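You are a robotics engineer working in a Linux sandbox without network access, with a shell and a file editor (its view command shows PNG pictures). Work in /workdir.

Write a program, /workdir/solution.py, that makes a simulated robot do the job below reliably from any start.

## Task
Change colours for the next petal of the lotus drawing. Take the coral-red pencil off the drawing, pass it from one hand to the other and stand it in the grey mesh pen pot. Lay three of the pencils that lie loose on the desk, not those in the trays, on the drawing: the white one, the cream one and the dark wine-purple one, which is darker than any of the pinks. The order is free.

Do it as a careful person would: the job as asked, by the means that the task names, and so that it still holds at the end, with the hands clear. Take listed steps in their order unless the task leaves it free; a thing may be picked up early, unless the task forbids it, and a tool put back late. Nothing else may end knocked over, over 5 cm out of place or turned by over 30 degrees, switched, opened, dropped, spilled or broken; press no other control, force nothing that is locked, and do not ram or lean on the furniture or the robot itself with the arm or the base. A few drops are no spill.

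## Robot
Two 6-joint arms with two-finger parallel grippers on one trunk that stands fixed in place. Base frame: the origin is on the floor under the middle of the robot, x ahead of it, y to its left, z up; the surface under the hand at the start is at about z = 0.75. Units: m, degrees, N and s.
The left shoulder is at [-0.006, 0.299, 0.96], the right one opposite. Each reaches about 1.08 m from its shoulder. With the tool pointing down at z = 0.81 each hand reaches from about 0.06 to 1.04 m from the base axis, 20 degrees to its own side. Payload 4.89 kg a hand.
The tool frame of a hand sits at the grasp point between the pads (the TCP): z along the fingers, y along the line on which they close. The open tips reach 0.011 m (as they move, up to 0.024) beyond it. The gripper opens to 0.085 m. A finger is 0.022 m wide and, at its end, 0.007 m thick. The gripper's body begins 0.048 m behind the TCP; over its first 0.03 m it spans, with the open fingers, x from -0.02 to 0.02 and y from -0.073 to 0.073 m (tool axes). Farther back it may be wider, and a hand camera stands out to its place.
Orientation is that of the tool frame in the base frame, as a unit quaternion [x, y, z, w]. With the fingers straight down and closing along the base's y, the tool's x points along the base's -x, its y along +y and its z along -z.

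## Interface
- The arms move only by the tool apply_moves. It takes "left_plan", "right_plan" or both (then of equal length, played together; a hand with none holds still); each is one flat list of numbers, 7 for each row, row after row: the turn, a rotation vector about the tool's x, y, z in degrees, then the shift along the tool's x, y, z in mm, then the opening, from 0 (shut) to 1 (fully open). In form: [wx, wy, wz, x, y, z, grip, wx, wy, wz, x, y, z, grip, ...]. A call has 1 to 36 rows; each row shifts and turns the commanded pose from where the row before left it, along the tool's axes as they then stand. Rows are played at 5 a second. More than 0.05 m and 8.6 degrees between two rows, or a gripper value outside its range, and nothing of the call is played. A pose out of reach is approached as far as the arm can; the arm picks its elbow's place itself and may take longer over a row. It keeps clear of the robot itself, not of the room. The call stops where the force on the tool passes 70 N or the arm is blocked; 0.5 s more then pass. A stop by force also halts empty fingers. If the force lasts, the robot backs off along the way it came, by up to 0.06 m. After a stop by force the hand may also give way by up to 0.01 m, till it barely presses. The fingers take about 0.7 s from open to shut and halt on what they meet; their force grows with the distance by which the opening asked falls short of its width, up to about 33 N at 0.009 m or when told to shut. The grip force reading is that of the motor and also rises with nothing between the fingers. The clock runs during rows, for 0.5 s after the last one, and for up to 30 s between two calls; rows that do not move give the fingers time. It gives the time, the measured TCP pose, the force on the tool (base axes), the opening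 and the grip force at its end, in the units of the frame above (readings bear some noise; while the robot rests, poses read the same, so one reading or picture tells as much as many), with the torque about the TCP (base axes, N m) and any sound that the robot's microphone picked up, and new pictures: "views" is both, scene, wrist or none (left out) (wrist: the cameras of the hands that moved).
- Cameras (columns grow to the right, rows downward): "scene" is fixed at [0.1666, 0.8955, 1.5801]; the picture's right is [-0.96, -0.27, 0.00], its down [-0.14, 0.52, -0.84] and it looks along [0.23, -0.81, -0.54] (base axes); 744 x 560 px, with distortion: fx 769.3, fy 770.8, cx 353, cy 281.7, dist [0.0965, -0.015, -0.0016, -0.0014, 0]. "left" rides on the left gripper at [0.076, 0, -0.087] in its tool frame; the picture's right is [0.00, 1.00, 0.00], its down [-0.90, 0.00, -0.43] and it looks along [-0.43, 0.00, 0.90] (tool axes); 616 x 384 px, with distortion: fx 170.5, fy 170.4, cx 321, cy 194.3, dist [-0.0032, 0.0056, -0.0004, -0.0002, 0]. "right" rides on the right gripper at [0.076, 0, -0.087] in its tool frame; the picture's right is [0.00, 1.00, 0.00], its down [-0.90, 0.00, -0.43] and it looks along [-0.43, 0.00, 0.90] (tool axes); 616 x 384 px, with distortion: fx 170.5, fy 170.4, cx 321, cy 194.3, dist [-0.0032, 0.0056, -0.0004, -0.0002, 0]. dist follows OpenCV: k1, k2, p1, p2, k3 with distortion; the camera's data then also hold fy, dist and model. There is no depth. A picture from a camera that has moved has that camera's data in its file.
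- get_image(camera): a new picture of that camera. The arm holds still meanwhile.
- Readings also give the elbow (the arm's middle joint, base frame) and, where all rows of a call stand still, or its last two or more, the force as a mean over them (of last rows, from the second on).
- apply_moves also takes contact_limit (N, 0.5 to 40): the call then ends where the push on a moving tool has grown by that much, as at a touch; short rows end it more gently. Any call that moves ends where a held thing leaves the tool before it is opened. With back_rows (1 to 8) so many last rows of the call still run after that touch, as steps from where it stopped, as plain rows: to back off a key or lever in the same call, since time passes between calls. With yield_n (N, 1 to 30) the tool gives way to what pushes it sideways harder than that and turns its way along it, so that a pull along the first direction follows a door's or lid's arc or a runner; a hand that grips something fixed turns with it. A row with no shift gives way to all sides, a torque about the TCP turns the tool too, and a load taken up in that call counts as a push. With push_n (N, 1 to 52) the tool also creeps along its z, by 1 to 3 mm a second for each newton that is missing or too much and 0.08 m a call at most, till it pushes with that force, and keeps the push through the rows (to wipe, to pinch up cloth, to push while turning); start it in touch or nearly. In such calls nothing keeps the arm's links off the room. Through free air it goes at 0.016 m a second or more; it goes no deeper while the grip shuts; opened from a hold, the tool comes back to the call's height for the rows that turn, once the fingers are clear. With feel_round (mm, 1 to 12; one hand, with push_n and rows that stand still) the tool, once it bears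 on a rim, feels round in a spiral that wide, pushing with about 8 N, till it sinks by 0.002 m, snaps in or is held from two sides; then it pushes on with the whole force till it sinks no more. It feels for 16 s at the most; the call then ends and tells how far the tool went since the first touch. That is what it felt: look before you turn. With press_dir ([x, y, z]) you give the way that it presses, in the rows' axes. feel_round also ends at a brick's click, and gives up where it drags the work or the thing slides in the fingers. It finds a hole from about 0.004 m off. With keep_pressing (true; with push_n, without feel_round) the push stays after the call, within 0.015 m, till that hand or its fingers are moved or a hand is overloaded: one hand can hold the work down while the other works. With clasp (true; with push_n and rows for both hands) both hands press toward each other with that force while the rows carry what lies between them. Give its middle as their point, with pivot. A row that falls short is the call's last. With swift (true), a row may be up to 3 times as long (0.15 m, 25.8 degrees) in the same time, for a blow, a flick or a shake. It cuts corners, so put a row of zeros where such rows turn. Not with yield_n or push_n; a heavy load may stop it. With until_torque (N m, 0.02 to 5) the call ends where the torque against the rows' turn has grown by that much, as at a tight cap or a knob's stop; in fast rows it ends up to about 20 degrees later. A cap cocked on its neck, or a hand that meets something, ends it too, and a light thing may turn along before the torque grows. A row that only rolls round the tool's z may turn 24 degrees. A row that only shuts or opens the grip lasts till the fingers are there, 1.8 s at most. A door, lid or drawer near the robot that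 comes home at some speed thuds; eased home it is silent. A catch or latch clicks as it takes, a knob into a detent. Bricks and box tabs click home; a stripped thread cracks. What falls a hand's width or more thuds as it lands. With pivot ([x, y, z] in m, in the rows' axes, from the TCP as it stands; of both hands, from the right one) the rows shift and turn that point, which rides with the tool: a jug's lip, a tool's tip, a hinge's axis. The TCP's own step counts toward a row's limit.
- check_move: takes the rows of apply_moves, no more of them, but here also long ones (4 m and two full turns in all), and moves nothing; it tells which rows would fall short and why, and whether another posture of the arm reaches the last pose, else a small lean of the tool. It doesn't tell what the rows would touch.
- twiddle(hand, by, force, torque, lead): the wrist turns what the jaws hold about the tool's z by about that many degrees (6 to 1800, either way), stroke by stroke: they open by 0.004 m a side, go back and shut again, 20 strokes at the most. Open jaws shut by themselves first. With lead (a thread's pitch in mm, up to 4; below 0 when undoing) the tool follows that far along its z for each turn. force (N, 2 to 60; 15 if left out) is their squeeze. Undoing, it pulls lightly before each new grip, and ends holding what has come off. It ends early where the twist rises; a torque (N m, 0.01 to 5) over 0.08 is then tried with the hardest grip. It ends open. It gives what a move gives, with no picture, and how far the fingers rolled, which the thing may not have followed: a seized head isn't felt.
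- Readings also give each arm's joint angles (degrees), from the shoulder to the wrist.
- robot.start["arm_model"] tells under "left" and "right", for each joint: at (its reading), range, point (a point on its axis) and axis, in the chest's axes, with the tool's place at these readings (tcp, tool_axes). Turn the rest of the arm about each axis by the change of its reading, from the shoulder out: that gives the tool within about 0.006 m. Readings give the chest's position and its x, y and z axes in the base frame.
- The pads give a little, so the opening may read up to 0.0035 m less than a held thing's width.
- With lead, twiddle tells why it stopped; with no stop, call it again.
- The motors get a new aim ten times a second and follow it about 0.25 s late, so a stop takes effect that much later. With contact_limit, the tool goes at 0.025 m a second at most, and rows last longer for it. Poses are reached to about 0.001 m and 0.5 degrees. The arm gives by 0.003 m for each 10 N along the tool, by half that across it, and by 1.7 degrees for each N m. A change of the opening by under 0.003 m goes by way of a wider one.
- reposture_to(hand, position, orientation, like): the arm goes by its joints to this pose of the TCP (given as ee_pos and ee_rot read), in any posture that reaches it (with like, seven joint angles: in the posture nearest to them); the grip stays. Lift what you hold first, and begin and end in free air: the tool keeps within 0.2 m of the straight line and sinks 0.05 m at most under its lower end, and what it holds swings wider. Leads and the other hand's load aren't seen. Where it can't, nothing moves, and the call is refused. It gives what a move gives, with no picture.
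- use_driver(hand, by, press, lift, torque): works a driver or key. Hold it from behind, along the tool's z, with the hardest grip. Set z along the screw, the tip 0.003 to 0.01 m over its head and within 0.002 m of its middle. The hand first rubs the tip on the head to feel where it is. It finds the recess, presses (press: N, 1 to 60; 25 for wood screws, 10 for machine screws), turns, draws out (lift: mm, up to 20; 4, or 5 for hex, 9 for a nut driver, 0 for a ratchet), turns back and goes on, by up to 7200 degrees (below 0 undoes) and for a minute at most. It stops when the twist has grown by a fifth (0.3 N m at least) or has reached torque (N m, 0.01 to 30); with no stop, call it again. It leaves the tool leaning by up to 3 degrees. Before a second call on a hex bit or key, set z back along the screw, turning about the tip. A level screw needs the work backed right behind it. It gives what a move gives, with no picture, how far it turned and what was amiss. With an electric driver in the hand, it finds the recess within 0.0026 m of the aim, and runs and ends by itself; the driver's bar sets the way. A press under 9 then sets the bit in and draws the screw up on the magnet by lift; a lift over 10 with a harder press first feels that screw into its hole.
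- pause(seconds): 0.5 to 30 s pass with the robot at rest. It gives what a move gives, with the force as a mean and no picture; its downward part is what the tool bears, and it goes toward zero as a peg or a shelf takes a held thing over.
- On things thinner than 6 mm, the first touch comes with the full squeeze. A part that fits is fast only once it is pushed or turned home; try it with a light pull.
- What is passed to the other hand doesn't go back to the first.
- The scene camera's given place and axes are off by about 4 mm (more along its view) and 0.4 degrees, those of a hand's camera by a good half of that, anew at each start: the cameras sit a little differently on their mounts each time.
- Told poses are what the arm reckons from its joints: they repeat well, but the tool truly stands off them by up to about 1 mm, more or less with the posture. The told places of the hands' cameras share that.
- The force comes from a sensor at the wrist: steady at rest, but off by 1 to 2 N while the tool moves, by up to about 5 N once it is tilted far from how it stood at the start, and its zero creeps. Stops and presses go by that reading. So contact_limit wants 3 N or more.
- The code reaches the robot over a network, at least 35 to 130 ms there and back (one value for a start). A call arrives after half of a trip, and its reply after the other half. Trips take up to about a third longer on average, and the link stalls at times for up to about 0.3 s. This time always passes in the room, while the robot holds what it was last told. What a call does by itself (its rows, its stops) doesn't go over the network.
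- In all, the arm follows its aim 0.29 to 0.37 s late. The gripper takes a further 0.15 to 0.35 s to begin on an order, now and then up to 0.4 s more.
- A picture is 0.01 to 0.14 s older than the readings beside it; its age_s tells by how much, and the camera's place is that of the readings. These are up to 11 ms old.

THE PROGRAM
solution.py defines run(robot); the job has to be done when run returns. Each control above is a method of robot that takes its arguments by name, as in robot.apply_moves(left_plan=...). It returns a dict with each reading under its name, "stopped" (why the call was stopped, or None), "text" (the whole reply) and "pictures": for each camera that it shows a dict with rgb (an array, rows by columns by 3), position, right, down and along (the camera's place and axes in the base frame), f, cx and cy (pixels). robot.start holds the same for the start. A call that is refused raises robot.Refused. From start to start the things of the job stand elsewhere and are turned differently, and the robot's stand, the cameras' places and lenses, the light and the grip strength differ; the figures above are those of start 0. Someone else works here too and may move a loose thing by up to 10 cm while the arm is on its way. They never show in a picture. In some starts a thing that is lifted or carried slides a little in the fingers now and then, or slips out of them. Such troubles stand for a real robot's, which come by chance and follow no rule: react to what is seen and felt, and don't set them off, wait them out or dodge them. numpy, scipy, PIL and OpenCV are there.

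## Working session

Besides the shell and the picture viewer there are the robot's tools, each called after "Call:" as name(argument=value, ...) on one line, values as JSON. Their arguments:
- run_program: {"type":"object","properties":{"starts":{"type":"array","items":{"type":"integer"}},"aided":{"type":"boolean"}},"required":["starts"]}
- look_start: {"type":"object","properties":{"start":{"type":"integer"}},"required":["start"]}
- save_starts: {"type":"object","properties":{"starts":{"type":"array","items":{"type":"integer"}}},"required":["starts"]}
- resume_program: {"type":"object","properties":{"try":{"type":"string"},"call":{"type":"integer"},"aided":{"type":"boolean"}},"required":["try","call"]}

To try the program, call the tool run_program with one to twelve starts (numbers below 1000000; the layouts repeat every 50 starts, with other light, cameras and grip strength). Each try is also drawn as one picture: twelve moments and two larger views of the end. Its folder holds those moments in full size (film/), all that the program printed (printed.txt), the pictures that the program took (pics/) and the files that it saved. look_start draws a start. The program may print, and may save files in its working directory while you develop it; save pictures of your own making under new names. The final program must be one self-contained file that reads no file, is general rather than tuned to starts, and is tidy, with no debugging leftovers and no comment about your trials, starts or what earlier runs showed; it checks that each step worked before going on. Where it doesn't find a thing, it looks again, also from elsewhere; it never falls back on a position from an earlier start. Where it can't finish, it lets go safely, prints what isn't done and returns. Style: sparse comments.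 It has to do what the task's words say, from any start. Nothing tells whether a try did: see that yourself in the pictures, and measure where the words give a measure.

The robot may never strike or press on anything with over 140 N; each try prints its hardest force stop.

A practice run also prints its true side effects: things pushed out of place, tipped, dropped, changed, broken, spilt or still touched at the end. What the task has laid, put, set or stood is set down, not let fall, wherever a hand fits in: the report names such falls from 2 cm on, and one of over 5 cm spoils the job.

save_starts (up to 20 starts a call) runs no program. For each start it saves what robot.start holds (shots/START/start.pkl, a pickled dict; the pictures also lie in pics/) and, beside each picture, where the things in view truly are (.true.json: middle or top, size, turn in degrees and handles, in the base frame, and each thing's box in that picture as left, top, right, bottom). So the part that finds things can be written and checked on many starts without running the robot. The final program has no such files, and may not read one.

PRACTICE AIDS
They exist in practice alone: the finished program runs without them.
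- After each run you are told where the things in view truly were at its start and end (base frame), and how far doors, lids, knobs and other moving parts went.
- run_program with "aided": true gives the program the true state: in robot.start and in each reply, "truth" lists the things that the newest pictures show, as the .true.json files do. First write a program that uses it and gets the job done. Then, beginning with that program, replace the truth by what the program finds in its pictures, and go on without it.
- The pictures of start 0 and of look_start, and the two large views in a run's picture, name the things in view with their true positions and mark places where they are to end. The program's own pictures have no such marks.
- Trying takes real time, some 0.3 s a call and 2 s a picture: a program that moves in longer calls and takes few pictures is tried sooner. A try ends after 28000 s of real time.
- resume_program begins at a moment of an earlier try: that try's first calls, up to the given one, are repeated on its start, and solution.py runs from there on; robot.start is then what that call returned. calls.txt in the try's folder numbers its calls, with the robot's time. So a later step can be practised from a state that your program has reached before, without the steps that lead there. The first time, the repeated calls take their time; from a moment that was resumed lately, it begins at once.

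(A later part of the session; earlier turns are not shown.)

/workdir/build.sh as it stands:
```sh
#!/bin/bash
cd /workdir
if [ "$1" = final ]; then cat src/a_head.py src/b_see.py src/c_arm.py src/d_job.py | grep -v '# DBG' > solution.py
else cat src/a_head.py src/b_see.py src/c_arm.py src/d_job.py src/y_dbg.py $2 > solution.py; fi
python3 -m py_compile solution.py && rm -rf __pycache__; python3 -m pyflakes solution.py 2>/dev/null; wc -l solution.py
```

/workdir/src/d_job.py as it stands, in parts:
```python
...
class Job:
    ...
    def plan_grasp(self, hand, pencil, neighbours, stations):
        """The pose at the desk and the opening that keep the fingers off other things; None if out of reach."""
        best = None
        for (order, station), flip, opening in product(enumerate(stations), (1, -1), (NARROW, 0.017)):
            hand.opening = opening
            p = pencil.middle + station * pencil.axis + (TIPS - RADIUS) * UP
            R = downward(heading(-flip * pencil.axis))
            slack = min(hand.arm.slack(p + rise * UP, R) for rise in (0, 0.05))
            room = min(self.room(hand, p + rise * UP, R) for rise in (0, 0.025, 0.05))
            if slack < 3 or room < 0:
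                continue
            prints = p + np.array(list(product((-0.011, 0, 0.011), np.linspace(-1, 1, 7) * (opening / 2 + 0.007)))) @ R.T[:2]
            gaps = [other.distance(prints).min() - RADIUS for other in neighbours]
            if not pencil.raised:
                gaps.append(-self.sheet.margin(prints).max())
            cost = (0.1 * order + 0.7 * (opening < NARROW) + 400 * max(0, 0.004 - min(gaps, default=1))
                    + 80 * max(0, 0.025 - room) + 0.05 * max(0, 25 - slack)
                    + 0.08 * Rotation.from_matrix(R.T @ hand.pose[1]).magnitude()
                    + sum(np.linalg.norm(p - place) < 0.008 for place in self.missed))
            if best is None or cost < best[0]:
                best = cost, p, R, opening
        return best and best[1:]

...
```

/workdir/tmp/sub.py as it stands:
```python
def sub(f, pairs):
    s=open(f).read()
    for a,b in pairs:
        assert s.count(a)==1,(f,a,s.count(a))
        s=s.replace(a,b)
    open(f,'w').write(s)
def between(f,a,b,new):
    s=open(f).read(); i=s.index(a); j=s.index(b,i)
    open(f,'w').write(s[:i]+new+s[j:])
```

Call:
run_program(starts=[34,32,16,4,10,13])

```text
start 34: the program ran to its end; ended at 228 s after 134 calls; force stops 0; side effects: none; picture: runs/016_start34/film.png
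truly, at the start (base frame, m): neon coral pencil middle [0.829, -0.215, 0.776], turned -104.0 degrees; pen pot middle [0.523, 0.32, 0.799], turned -169.0 degrees; white pencil middle [0.457, -0.303, 0.754], turned 87.0 degrees; lotus drawing middle [0.846, -0.122, 0.772], its own corners [[0.676, -0.034, 0.772], [0.716, -0.262, 0.772], [1.016, -0.209, 0.772], [0.976, 0.018, 0.772]], 100% lying open; cream pencil middle [0.358, -0.018, 0.754], turned -1.0 degrees; mulberry pencil middle [0.343, -0.199, 0.754], turned 50.0 degrees; tangerine pencil middle [0.576, -0.446, 0.754], turned -88.0 degrees; magenta pencil middle [0.602, -0.438, 0.754], turned -91.0 degrees; rose pink pencil middle [0.628, -0.43, 0.754], turned -87.0 degrees; jet black pencil middle [0.739, -0.416, 0.768], turned 93.0 degrees; peat pencil middle [0.747, -0.415, 0.768], turned 93.0 degrees; iron grey pencil middle [0.755, -0.415, 0.768], turned 93.0 degrees; pumpkin pencil middle [0.667, 0.14, 0.757], turned -104.0 degrees; blush pencil middle [0.675, 0.139, 0.757], turned -104.0 degrees; swatch book cover middle [0.743, -0.444, 0.76], turned to -0.0 degrees (shut 0.0, open 185.0); soot pencil middle [0.763, -0.414, 0.768], turned 93.0 degrees
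truly, at the end (base frame, m): neon coral pencil middle [0.535, 0.331, 0.826], turned -144.0 degrees; pen pot middle [0.523, 0.32, 0.799], turned -169.0 degrees; white pencil middle [0.819, -0.133, 0.776], turned 10.0 degrees; lotus drawing middle [0.846, -0.122, 0.772], its own corners [[0.676, -0.035, 0.772], [0.716, -0.262, 0.772], [1.017, -0.209, 0.772], [0.977, 0.018, 0.772]], 100% lying open; cream pencil middle [0.811, -0.092, 0.776], turned 10.0 degrees; mulberry pencil middle [0.827, -0.181, 0.776], turned 10.0 degrees; tangerine pencil middle [0.576, -0.446, 0.754], turned -88.0 degrees; magenta pencil middle [0.602, -0.438, 0.754], turned -91.0 degrees; binder clip's jaw middle [0.651, 0.591, 0.766], turned to -0.0 degrees (shut 0.0, open 40.0); eraser middle [0.65, -0.6, 0.756], turned -65.0 degrees; binder clip middle [0.646, 0.588, 0.757], turned -60.0 degrees; rose pink pencil middle [0.628, -0.43, 0.754], turned -87.0 degrees; blending stump middle [0.589, -0.76, 0.755], turned -82.0 degrees; binder clip's jaw middle [0.69, 0.641, 0.766], turned to -0.0 degrees (shut 0.0, open 40.0); binder clip middle [0.691, 0.636, 0.757], turned 10.0 degrees
truly, parts that move: swatch book cover turns from 0 (shut) to 185 (open) degrees: -0 at the start, -0 to -0 on the way, -0 at the end; binder clip's jaw turns from 0 (shut) to 40 (open) degrees: -0 at the start, -0 to -0 on the way, -0 at the end; binder clip's jaw turns from 0 (shut) to 40 (open) degrees: -0 at the start, -0 to -0 on the way, -0 at the end; sketchbook cover turns from 0 (shut) to 185 (open) degrees: -0 at the start, -0 to -0 on the way, -0 at the end; binder clip's jaw turns from 0 (shut) to 40 (open) degrees: -0 at the start, -0 to -0 on the way, -0 at the end
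Trying again: injected: pot out of reach.

start 32: the program ran to its end; ended at 226 s after 135 calls; force stops 0; side effects: none; picture: runs/016_start32/film.png
truly, at the start (base frame, m): neon coral pencil middle [0.879, -0.215, 0.776], turned -104.0 degrees; pen pot middle [0.491, 0.295, 0.799], turned 25.0 degrees; white pencil middle [0.382, -0.356, 0.754], turned 32.0 degrees; lotus drawing middle [0.896, -0.122, 0.772], its own corners [[0.726, -0.034, 0.772], [0.766, -0.262, 0.772], [1.066, -0.21, 0.772], [1.026, 0.018, 0.772]], 100% lying open; cream pencil middle [0.441, 0.165, 0.754], turned 6.0 degrees; mulberry pencil middle [0.376, -0.036, 0.754], turned 70.0 degrees; magenta pencil middle [0.652, -0.438, 0.754], turned -91.0 degrees; tangerine pencil middle [0.626, -0.446, 0.754], turned -88.0 degrees; rose pink pencil middle [0.678, -0.43, 0.754], turned -87.0 degrees; spruce pencil middle [0.776, -0.304, 0.754], turned 28.0 degrees; jet black pencil middle [0.789, -0.416, 0.768], turned 93.0 degrees; carmine pencil middle [0.657, -0.12, 0.754], turned -92.0 degrees; olive green pencil middle [0.792, -0.328, 0.754], turned 21.0 degrees; peat pencil middle [0.797, -0.415, 0.768], turned 93.0 degrees; fuchsia pencil middle [0.636, -0.106, 0.754], turned -89.0 degrees; pumpkin pencil middle [0.717, 0.14, 0.757], turned -104.0 degrees
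truly, at the end (base frame, m): neon coral pencil middle [0.485, 0.308, 0.826], turned -64.0 degrees; pen pot middle [0.492, 0.293, 0.799], turned 25.0 degrees; white pencil middle [0.853, -0.125, 0.776], turned 10.0 degrees; lotus drawing middle [0.896, -0.122, 0.772], its own corners [[0.726, -0.034, 0.772], [0.765, -0.261, 0.772], [1.066, -0.21, 0.772], [1.027, 0.018, 0.772]], 100% lying open; cream pencil middle [0.872, -0.165, 0.776], turned 10.0 degrees; mulberry pencil middle [0.854, -0.086, 0.776], turned 10.0 degrees; tangerine pencil middle [0.626, -0.446, 0.754], turned -88.0 degrees; magenta pencil middle [0.652, -0.438, 0.754], turned -91.0 degrees; binder clip's jaw middle [0.701, 0.591, 0.766], turned to -0.0 degrees (shut 0.0, open 40.0); binder clip middle [0.697, 0.588, 0.757], turned -60.0 degrees; eraser middle [0.7, -0.6, 0.756], turned -65.0 degrees; rose pink pencil middle [0.678, -0.43, 0.754], turned -87.0 degrees
truly, parts that move: binder clip's jaw turns from 0 (shut) to 40 (open) degrees: -0 at the start, -0 to -0 on the way, -0 at the end; sketchbook cover turns from 0 (shut) to 185 (open) degrees: -0 at the start, -0 to -0 on the way, -0 at the end; binder clip's jaw turns from 0 (shut) to 40 (open) degrees: -0 at the start, -0 to -0 on the way, -0 at the end; binder clip's jaw turns from 0 (shut) to 40 (open) degrees: -0 at the start, -0 to -0 on the way, -0 at the end; swatch book cover turns from 0 (shut) to 185 (open) degrees: -0 at the start, -0 to -0 on the way, -0 at the end
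Trying again: injected: pot out of reach.

start 16: the program ran to its end; ended at 220 s after 136 calls; force stops 0; side effects: none; picture: runs/016_start16/film.png
truly, at the start (base frame, m): neon coral pencil middle [0.829, -0.265, 0.776], turned -104.0 degrees; pen pot middle [0.444, 0.187, 0.799], turned -60.0 degrees; white pencil middle [0.517, -0.337, 0.754], turned 113.0 degrees; lotus drawing middle [0.846, -0.172, 0.772], its own corners [[0.676, -0.084, 0.772], [0.716, -0.312, 0.772], [1.016, -0.26, 0.772], [0.976, -0.032, 0.772]], 100% lying open; cream pencil middle [0.53, 0.088, 0.754], turned -4.0 degrees; mulberry pencil middle [0.44, -0.147, 0.754], turned -4.0 degrees; rose pink pencil middle [0.628, -0.48, 0.754], turned -87.0 degrees; magenta pencil middle [0.602, -0.488, 0.754], turned -91.0 degrees; jet black pencil middle [0.739, -0.466, 0.768], turned 93.0 degrees; peat pencil middle [0.747, -0.465, 0.768], turned 93.0 degrees; tangerine pencil middle [0.576, -0.496, 0.754], turned -88.0 degrees; iron grey pencil middle [0.755, -0.466, 0.768], turned 93.0 degrees; soot pencil middle [0.763, -0.464, 0.768], turned 93.0 degrees; onyx pencil middle [0.771, -0.463, 0.768], turned 93.0 degrees; swatch book cover middle [0.743, -0.494, 0.76], turned to -0.0 degrees (shut 0.0, open 185.0); charcoal pencil middle [0.779, -0.464, 0.768], turned 93.0 degrees
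truly, at the end (base frame, m): neon coral pencil middle [0.444, 0.201, 0.826], turned -89.0 degrees; pen pot middle [0.444, 0.185, 0.799], turned -60.0 degrees; white pencil middle [0.817, -0.179, 0.776], turned -170.0 degrees; lotus drawing middle [0.846, -0.174, 0.772], its own corners [[0.675, -0.088, 0.772], [0.717, -0.315, 0.772], [1.017, -0.26, 0.772], [0.975, -0.033, 0.772]], 100% lying open; cream pencil middle [0.822, -0.217, 0.776], turned 10.0 degrees; mulberry pencil middle [0.809, -0.14, 0.776], turned 10.0 degrees; tangerine pencil middle [0.576, -0.496, 0.754], turned -88.0 degrees; magenta pencil middle [0.602, -0.488, 0.754], turned -91.0 degrees; rose pink pencil middle [0.628, -0.48, 0.754], turned -87.0 degrees; binder clip middle [0.647, 0.538, 0.757], turned -60.0 degrees; eraser middle [0.65, -0.65, 0.756], turned -65.0 degrees; binder clip's jaw middle [0.69, 0.591, 0.766], turned to -0.0 degrees (shut 0.0, open 40.0); binder clip middle [0.691, 0.586, 0.757], turned 10.0 degrees
truly, parts that move: swatch book cover turns from 0 (shut) to 185 (open) degrees: -0 at the start, -0 to -0 on the way, -0 at the end; binder clip's jaw turns from 0 (shut) to 40 (open) degrees: -0 at the start, -0 to -0 on the way, -0 at the end; binder clip's jaw turns from 0 (shut) to 40 (open) degrees: -0 at the start, -0 to -0 on the way, -0 at the end; binder clip's jaw turns from 0 (shut) to 40 (open) degrees: -0 at the start, -0 to -0 on the way, -0 at the end; sketchbook cover turns from 0 (shut) to 185 (open) degrees: -0 at the start, -0 to -0 on the way, -0 at the end
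Trying again: injected: pot out of reach.

start 4: the program ran to its end; ended at 228 s after 134 calls; force stops 0; side effects: none; picture: runs/016_start4/film.png
truly, at the start (base frame, m): neon coral pencil middle [0.929, -0.215, 0.776], turned -104.0 degrees; pen pot middle [0.471, 0.327, 0.799], turned -107.0 degrees; white pencil middle [0.573, -0.375, 0.754], turned -160.0 degrees; lotus drawing middle [0.946, -0.122, 0.772], its own corners [[0.776, -0.034, 0.772], [0.816, -0.262, 0.772], [1.116, -0.21, 0.772], [1.076, 0.018, 0.772]], 100% lying open; cream pencil middle [0.576, 0.047, 0.754], turned 41.0 degrees; mulberry pencil middle [0.472, -0.177, 0.754], turned 159.0 degrees; tangerine pencil middle [0.676, -0.446, 0.754], turned -88.0 degrees; magenta pencil middle [0.702, -0.438, 0.754], turned -91.0 degrees; rose pink pencil middle [0.728, -0.43, 0.754], turned -87.0 degrees; jet black pencil middle [0.839, -0.416, 0.768], turned 93.0 degrees; peat pencil middle [0.847, -0.415, 0.768], turned 93.0 degrees; iron grey pencil middle [0.855, -0.416, 0.768], turned 93.0 degrees; pumpkin pencil middle [0.767, 0.14, 0.757], turned -104.0 degrees; blush pencil middle [0.775, 0.139, 0.757], turned -104.0 degrees; swatch book cover middle [0.843, -0.444, 0.76], turned to -0.0 degrees (shut 0.0, open 185.0); soot pencil middle [0.863, -0.414, 0.768], turned 93.0 degrees
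truly, at the end (base frame, m): neon coral pencil middle [0.461, 0.337, 0.826], turned -57.0 degrees; pen pot middle [0.472, 0.325, 0.799], turned -107.0 degrees; lotus drawing middle [0.946, -0.123, 0.772], its own corners [[0.776, -0.036, 0.772], [0.816, -0.263, 0.772], [1.117, -0.21, 0.772], [1.076, 0.018, 0.772]], 100% lying open; cream pencil middle [0.925, -0.178, 0.776], turned 10.0 degrees; mulberry pencil middle [0.903, -0.09, 0.776], turned -170.0 degrees; tangerine pencil middle [0.676, -0.446, 0.754], turned -88.0 degrees
truly, parts that move: swatch book cover turns from 0 (shut) to 185 (open) degrees: -0 at the start, -0 to -0 on the way, -0 at the end; sketchbook cover turns from 0 (shut) to 185 (open) degrees: -0 at the start, -0 to -0 on the way, -0 at the end; binder clip's jaw turns from 0 (shut) to 40 (open) degrees: -0 at the start, -0 to -0 on the way, -0 at the end
Trying again: injected: pot out of reach.

start 10: the program ran to its end; ended at 226 s after 136 calls; force stops 0; side effects: none; picture: runs/016_start10/film.png
truly, at the start (base frame, m): neon coral pencil middle [0.879, -0.215, 0.776], turned -104.0 degrees; pen pot middle [0.586, 0.271, 0.799], turned -52.0 degrees; white pencil middle [0.519, -0.35, 0.754], turned -117.0 degrees; lotus drawing middle [0.896, -0.122, 0.772], its own corners [[0.726, -0.034, 0.772], [0.766, -0.262, 0.772], [1.066, -0.21, 0.772], [1.026, 0.018, 0.772]], 100% lying open; cream pencil middle [0.402, -0.017, 0.754], turned -76.0 degrees; mulberry pencil middle [0.397, -0.3, 0.754], turned -124.0 degrees; tangerine pencil middle [0.626, -0.446, 0.754], turned -88.0 degrees; pumpkin pencil middle [0.717, 0.14, 0.757], turned -104.0 degrees; amber pencil middle [0.706, 0.04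, 0.754], turned -12.0 degrees; magenta pencil middle [0.652, -0.438, 0.754], turned -91.0 degrees; burnt umber pencil middle [0.702, 0.024, 0.754], turned -12.0 degrees; blush pencil middle [0.725, 0.139, 0.757], turned -104.0 degrees; peach pencil middle [0.733, 0.136, 0.757], turned -104.0 degrees; lemon yellow pencil middle [0.707, 0.005, 0.754], turned -11.0 degrees; rose pink pencil middle [0.678, -0.43, 0.754], turned -87.0 degrees; sunflower pencil middle [0.713, 0.013, 0.754], turned -11.0 degrees
truly, at the end (base frame, m): neon coral pencil middle [0.591, 0.286, 0.826], turned -117.0 degrees; pen pot middle [0.586, 0.27, 0.799], turned -52.0 degrees; white pencil middle [0.863, -0.127, 0.776], turned -170.0 degrees; lotus drawing middle [0.896, -0.122, 0.772], its own corners [[0.726, -0.034, 0.772], [0.765, -0.262, 0.772], [1.066, -0.21, 0.772], [1.026, 0.018, 0.772]], 100% lying open; cream pencil middle [0.858, -0.087, 0.776], turned -170.0 degrees; mulberry pencil middle [0.872, -0.167, 0.776], turned -170.0 degrees; tangerine pencil middle [0.626, -0.446, 0.754], turned -88.0 degrees; magenta pencil middle [0.652, -0.438, 0.754], turned -91.0 degrees; eraser middle [0.7, -0.6, 0.756], turned -65.0 degrees; rose pink pencil middle [0.678, -0.43, 0.754], turned -87.0 degrees; binder clip middle [0.697, 0.588, 0.757], turned -60.0 degrees
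truly, parts that move: binder clip's jaw turns from 0 (shut) to 40 (open) degrees: -0 at the start, -0 to -0 on the way, -0 at the end; sketchbook cover turns from 0 (shut) to 185 (open) degrees: -0 at the start, -0 to -0 on the way, -0 at the end; binder clip's jaw turns from 0 (shut) to 40 (open) degrees: -0 at the start, -0 to -0 on the way, -0 at the end; binder clip's jaw turns from 0 (shut) to 40 (open) degrees: -0 at the start, -0 to -0 on the way, -0 at the end; swatch book cover turns from 0 (shut) to 185 (open) degrees: -0 at the start, -0 to -0 on the way, -0 at the end
Trying again: injected: pot out of reach.

start 13: the program ran to its end; ended at 243 s after 137 calls; force stops 0; side effects: none; picture: runs/016_start13/film.png
truly, at the start (base frame, m): neon coral pencil middle [0.929, -0.265, 0.776], turned -104.0 degrees; pen pot middle [0.458, 0.381, 0.799], turned -48.0 degrees; white pencil middle [0.577, -0.354, 0.754], turned -94.0 degrees; lotus drawing middle [0.946, -0.172, 0.772], its own corners [[0.776, -0.084, 0.772], [0.816, -0.312, 0.772], [1.116, -0.259, 0.772], [1.076, -0.032, 0.772]], 100% lying open; cream pencil middle [0.595, 0.068, 0.754], turned 19.0 degrees; mulberry pencil middle [0.45, -0.061, 0.754], turned -74.0 degrees; tangerine pencil middle [0.676, -0.496, 0.754], turned -88.0 degrees; magenta pencil middle [0.702, -0.488, 0.754], turned -91.0 degrees; pumpkin pencil middle [0.767, 0.09, 0.757], turned -104.0 degrees; rose pink pencil middle [0.728, -0.48, 0.754], turned -87.0 degrees; blush pencil middle [0.775, 0.089, 0.757], turned -104.0 degrees; peach pencil middle [0.783, 0.086, 0.757], turned -104.0 degrees; carmine pencil middle [0.707, -0.17, 0.754], turned -92.0 degrees; fuchsia pencil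 middle [0.686, -0.156, 0.754], turned -89.0 degrees; salmon pencil middle [0.791, 0.085, 0.757], turned -104.0 degrees; spruce pencil middle [0.826, -0.354, 0.754], turned 28.0 degrees
truly, at the end (base frame, m): neon coral pencil middle [0.447, 0.393, 0.826], turned -56.0 degrees; pen pot middle [0.458, 0.381, 0.799], turned -48.0 degrees; white pencil middle [0.919, -0.181, 0.776], turned -170.0 degrees; lotus drawing middle [0.947, -0.172, 0.772], its own corners [[0.777, -0.084, 0.772], [0.817, -0.312, 0.772], [1.117, -0.259, 0.772], [1.077, -0.031, 0.772]], 100% lying open; cream pencil middle [0.911, -0.15, 0.776], turned 10.0 degrees; mulberry pencil middle [0.93, -0.228, 0.776], turned -170.0 degrees; tangerine pencil middle [0.676, -0.496, 0.754], turned -88.0 degrees; magenta pencil middle [0.702, -0.488, 0.754], turned -91.0 degrees
truly, parts that move: sketchbook cover turns from 0 (shut) to 185 (open) degrees: -0 at the start, -0 to -0 on the way, -0 at the end; binder clip's jaw turns from 0 (shut) to 40 (open) degrees: -0 at the start, -0 to -0 on the way, -0 at the end; binder clip's jaw turns from 0 (shut) to 40 (open) degrees: -0 at the start, -0 to -0 on the way, -0 at the end; binder clip's jaw turns from 0 (shut) to 40 (open) degrees: -0 at the start, -0 to -0 on the way, -0 at the end
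Trying again: injected: pot out of reach.
```

View /workdir/runs/016_start4/film.png

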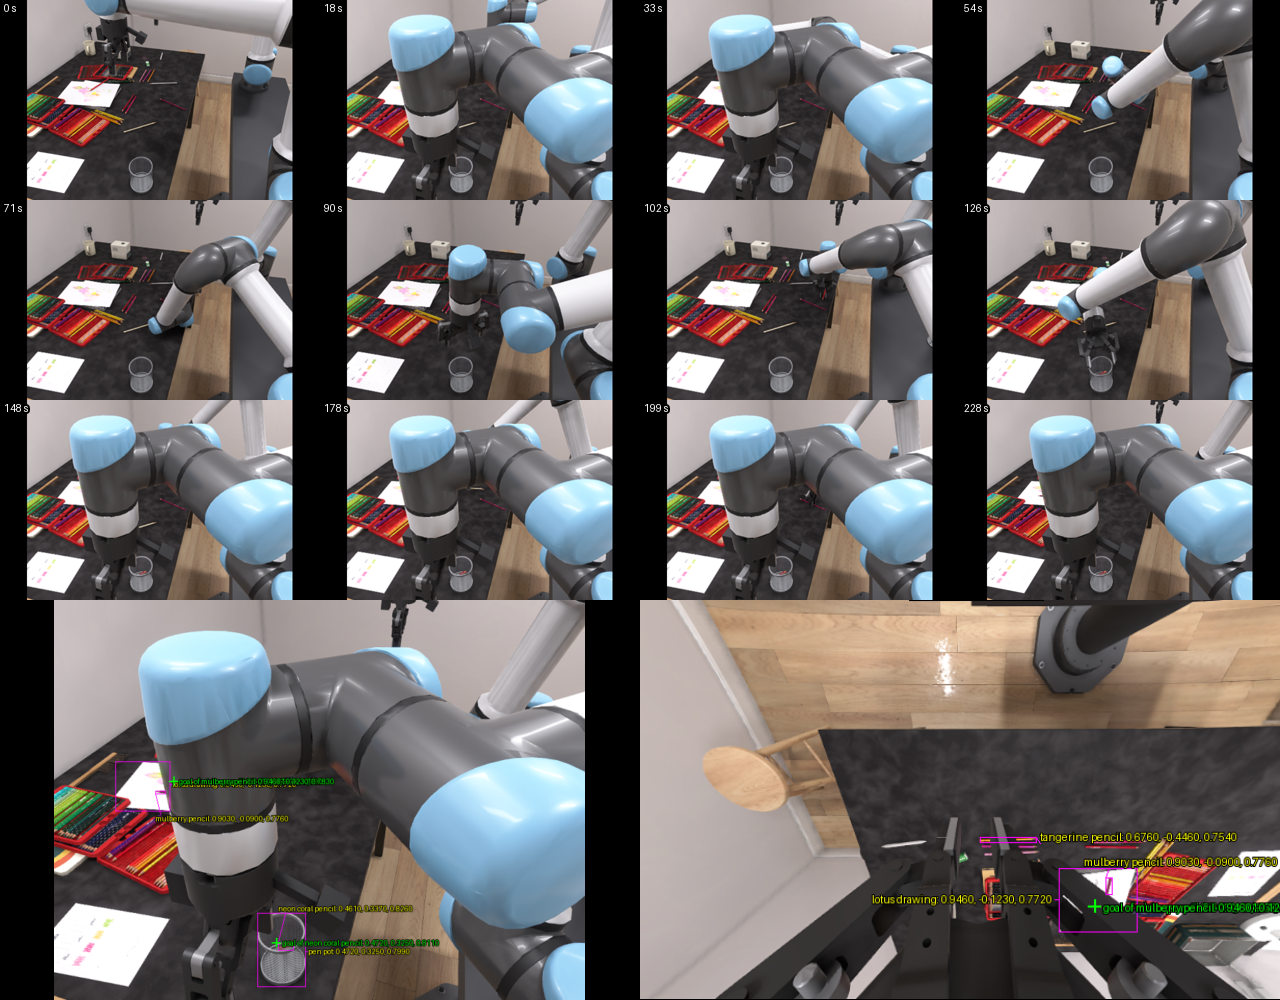

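```bash
cd /workdir; grep -E "laid|over|down|TROUBLE" runs/016_start4/log.txt | cut -c1-170; ls runs/016_start4 runs/016_start4/film | head -40
```

```text
TROUBLE 76.8 injected: pot out of reach
over [ 0.9066 -0.1299  0.7964] Sheet(middle=array([ 0.943, -0.123,  0.772]), axis=array([0.9848, 0.1736, 0.    ]), score=0.6241510775074247)
down 0.0010999999999999899 0.0077
laid 0 pale [ 0.909 -0.134  0.776] -169° L168 w5.0 c[142 134 135] h0.09 l4.17 a0.01 s0.75 W
over [ 0.9251 -0.1774  0.7964] Sheet(middle=array([ 0.943, -0.12 ,  0.772]), axis=array([0.9816, 0.1908, 0.    ]), score=0.5612560694628771)
down 0.0017000000000000348 0.0077
laid 0 pale [ 0.935 -0.177  0.776] 11° L169 w8.5 c[120 108  88] h-1.63 l4.29 a0.00 s0.77 W
over [ 0.8997 -0.0906  0.7964] Sheet(middle=array([ 0.943, -0.126,  0.772]), axis=array([0.9877, 0.1564, 0.    ]), score=0.5326582878126561)
down 0.0012999999999999678 0.0077
laid 0 wine [ 0.901 -0.091  0.776] 10° L171 w7.5 c[84 21 43] h0.35 l2.50 a0.00 s0.91 W
laid 0 pale [ 0.909 -0.135  0.776] -170° L168 w5.0 c[138 128 124] h-0.34 l4.07 a0.00 s0.74 W
laid 0 pale [ 0.934 -0.177  0.776] 11° L171 w8.0 c[121 110  90] h-1.86 l4.24 a0.00 s0.75 W
laid 0 wine [ 0.902 -0.09   0.776] 10° L172 w7.5 c[79 20 41] h0.36 l2.51 a0.00 s0.91 W
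runs/016_start4:
calls.txt
film
film.png
log.txt
pics
printed.txt
solution.py

runs/016_start4/film:
00_0s.png
01_18s.png
02_33s.png
03_54s.png
04_71s.png
05_90s.png
06_102s.png
07_126s.png
08_148s.png
09_178s.png
10_199s.png
11_228s.png
```

```bash
cd /workdir; ls runs/016_start4/pics | grep png | tail -5; f=$(ls runs/016_start4/pics/*right.png | tail -2 | head -1); python3 -c "
from PIL import Image; im=Image.open('$f'); im.crop((150,60,480,330)).resize((990,810),Image.LANCZOS).save('tmp/a.png')"
./build.sh final; grep -n -E "log\(|show\(|DBG|open\(|truth" solution.py; awk 'length>120{print FILENAME": "FNR": "length}' solution.py
python3 - <<'E'
import ast,re
s=open('/workdir/solution.py').read(); t=ast.parse(s)
names=set()
for n in ast.walk(t):
    if isinstance(n,(ast.FunctionDef,ast.ClassDef)): names.add(n.name)
    if isinstance(n,ast.Name) and isinstance(n.ctx,ast.Store): names.add(n.id)
    if isinstance(n,ast.Attribute) and isinstance(n.ctx,ast.Store): names.add(n.attr)
    if isinstance(n,ast.alias): names.add(n.asname or n.name)
print('once:',[n for n in names if len(re.findall(r'\b'+n+r'\b',s))<2])
for f in ast.walk(t):
    if isinstance(f,ast.FunctionDef):
        st={n.id for n in ast.walk(f) if isinstance(n,ast.Name) and isinstance(n.ctx,ast.Store)}|{a.arg for a in f.args.args}
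        ld={n.id for n in ast.walk(f) if isinstance(n,ast.Name) and isinstance(n.ctx,ast.Load)}
        if st-ld-{'_','self'}: print(f.name,st-ld-{'_','self'})
E
```

```text
153_right.png
155_right.png
157_right.png
159_right.png
162_right.png
1093 solution.py
solution.py: 772: 125
once: []
```

View /workdir/tmp/a.png

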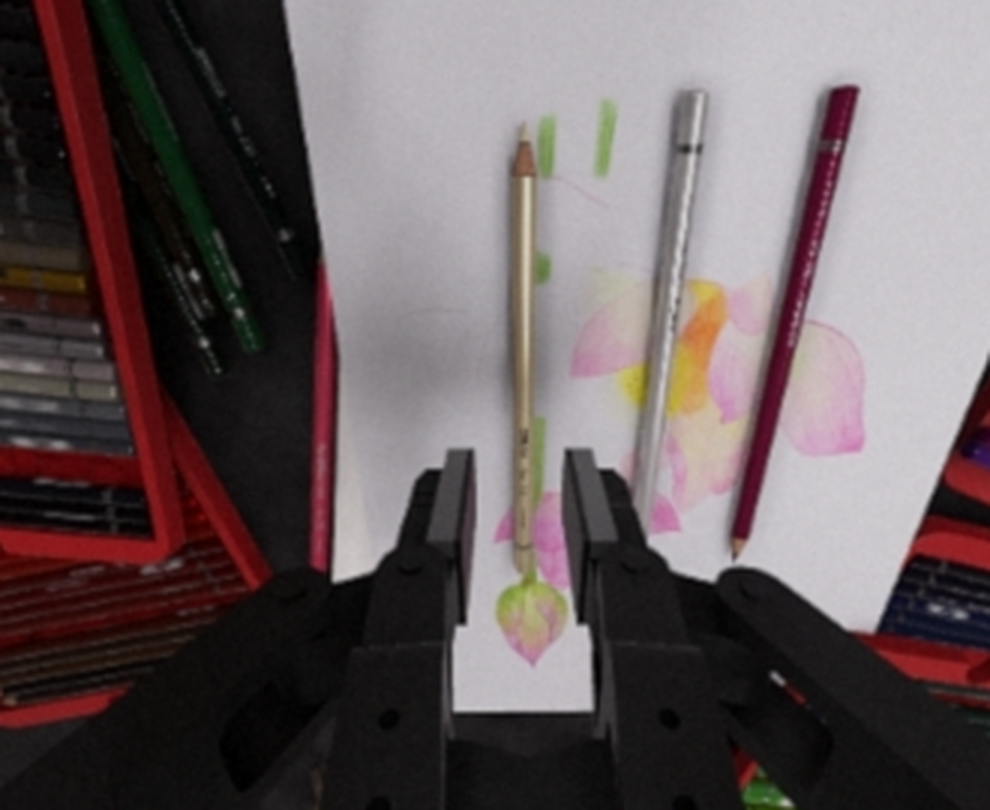

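```bash
cd /workdir; PYTHONPATH=tmp python3 - <<'E'
from sub import *
sub('src/d_job.py',[
("""            prints = p + np.array(list(product((-0.011, 0, 0.011), np.linspace(-1, 1, 7) * (opening / 2 + 0.007)))) @ R.T[:2]
""","""            fingers = product((-0.011, 0, 0.011), np.linspace(-1, 1, 7) * (opening / 2 + 0.007))
            prints = p + np.array(list(fingers)) @ R.T[:2]
""")])
E
./build.sh final; awk 'length>120{print FILENAME": "FNR": "length}' solution.py; grep -n "#" solution.py | cut -c1-140; tail -30 solution.py; md5sum solution.py; cp solution.py tmp/final_a.py
```

```text
1094 solution.py
17:TIPS = 0.0244          # how far the nearly shut finger ends reach beyond the TCP
19:PINCH = np.array([0.0, 0.0, 0.022])        # where a pencil picked off the desk sits in the tool frame
20:CARRY = SHEET_TOP + 0.018                  # loads travel this low, so that a slip is a short fall
22:LEAN, ENTRY = np.radians(22), 0.135        # the slant and the length of the way into the pot
78:# ---------------------------------------------------------------- pictures
176:    axis: np.ndarray       # from the blunt end to the point
180:    light: float = 0.0     # brightest channel as a multiple of the desk's brightness
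181:    purity: float = 0.0    # redness beside the glint
182:    apart: float = 1.0     # share of its sides where bare desk shows
184:    whole: bool = True     # both ends in sight
185:    task: str = ""         # the kind that it was laid as
254:        # Its line runs on into a stroke of the drawing, so only the point counts.
288:    axis: np.ndarray       # the long one, pointing away from the robot
371:# ---------------------------------------------------------------- arms
451:        self.held = None       # blunt end and point of the held pencil, in the tool frame
543:            # Held by its point, it can swing; its length then tells where on the line of sight the end is.
550:# ---------------------------------------------------------------- the job
557:        self.standing = None       # the coral pencil in the pot, relative to the pot
559:        self.missed = []           # places where a grasp failed
572:    # ---- getting about
635:    # ---- finding things
699:        # Coral is told from carmine and from the trays' rims by its hue and brightness.
759:    # ---- picking up and laying down
903:    # ---- the coral pencil
956:        trusted = hand.crosswise       # held so, the pencil goes in with the pot out of the camera's sight
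995:            # Once passed, the pencil stays with the left hand.
1008:    # ---- keeping at it
        self.locate_sheet()
        self.laid = [pencil for pencil in self.laid if self.lies_on_sheet(pencil)]

    def unlaid(self):
        wanted = ["pale", "pale", "wine"]
        for pencil in self.laid:
            wanted.remove(pencil.task)
        return wanted

    def run(self):
        self.attempt(self.locate_pot, tries=2)
        if self.attempt(self.survey, tries=2):
            for _ in range(2):
                if self.pot is not None and not self.potted:
                    self.attempt(self.pot_coral)
                for kind in self.unlaid():
                    self.attempt(self.lay, kind)
                self.attempt(self.recheck, tries=2)
                if self.potted and not self.unlaid():
                    break
        for hand in self.hands:
            self.attempt(self.park, hand, tries=2)
        if not self.potted:
            print("Not done: the coral pencil is not standing in the pot.")
        for kind in self.unlaid():
            print(f"Not done: {NAMES[kind]} is not on the drawing.")


def run(robot):
    Job(robot).run()
eff9f11481921aa5dd54c4f7ce7b1180  solution.py
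```

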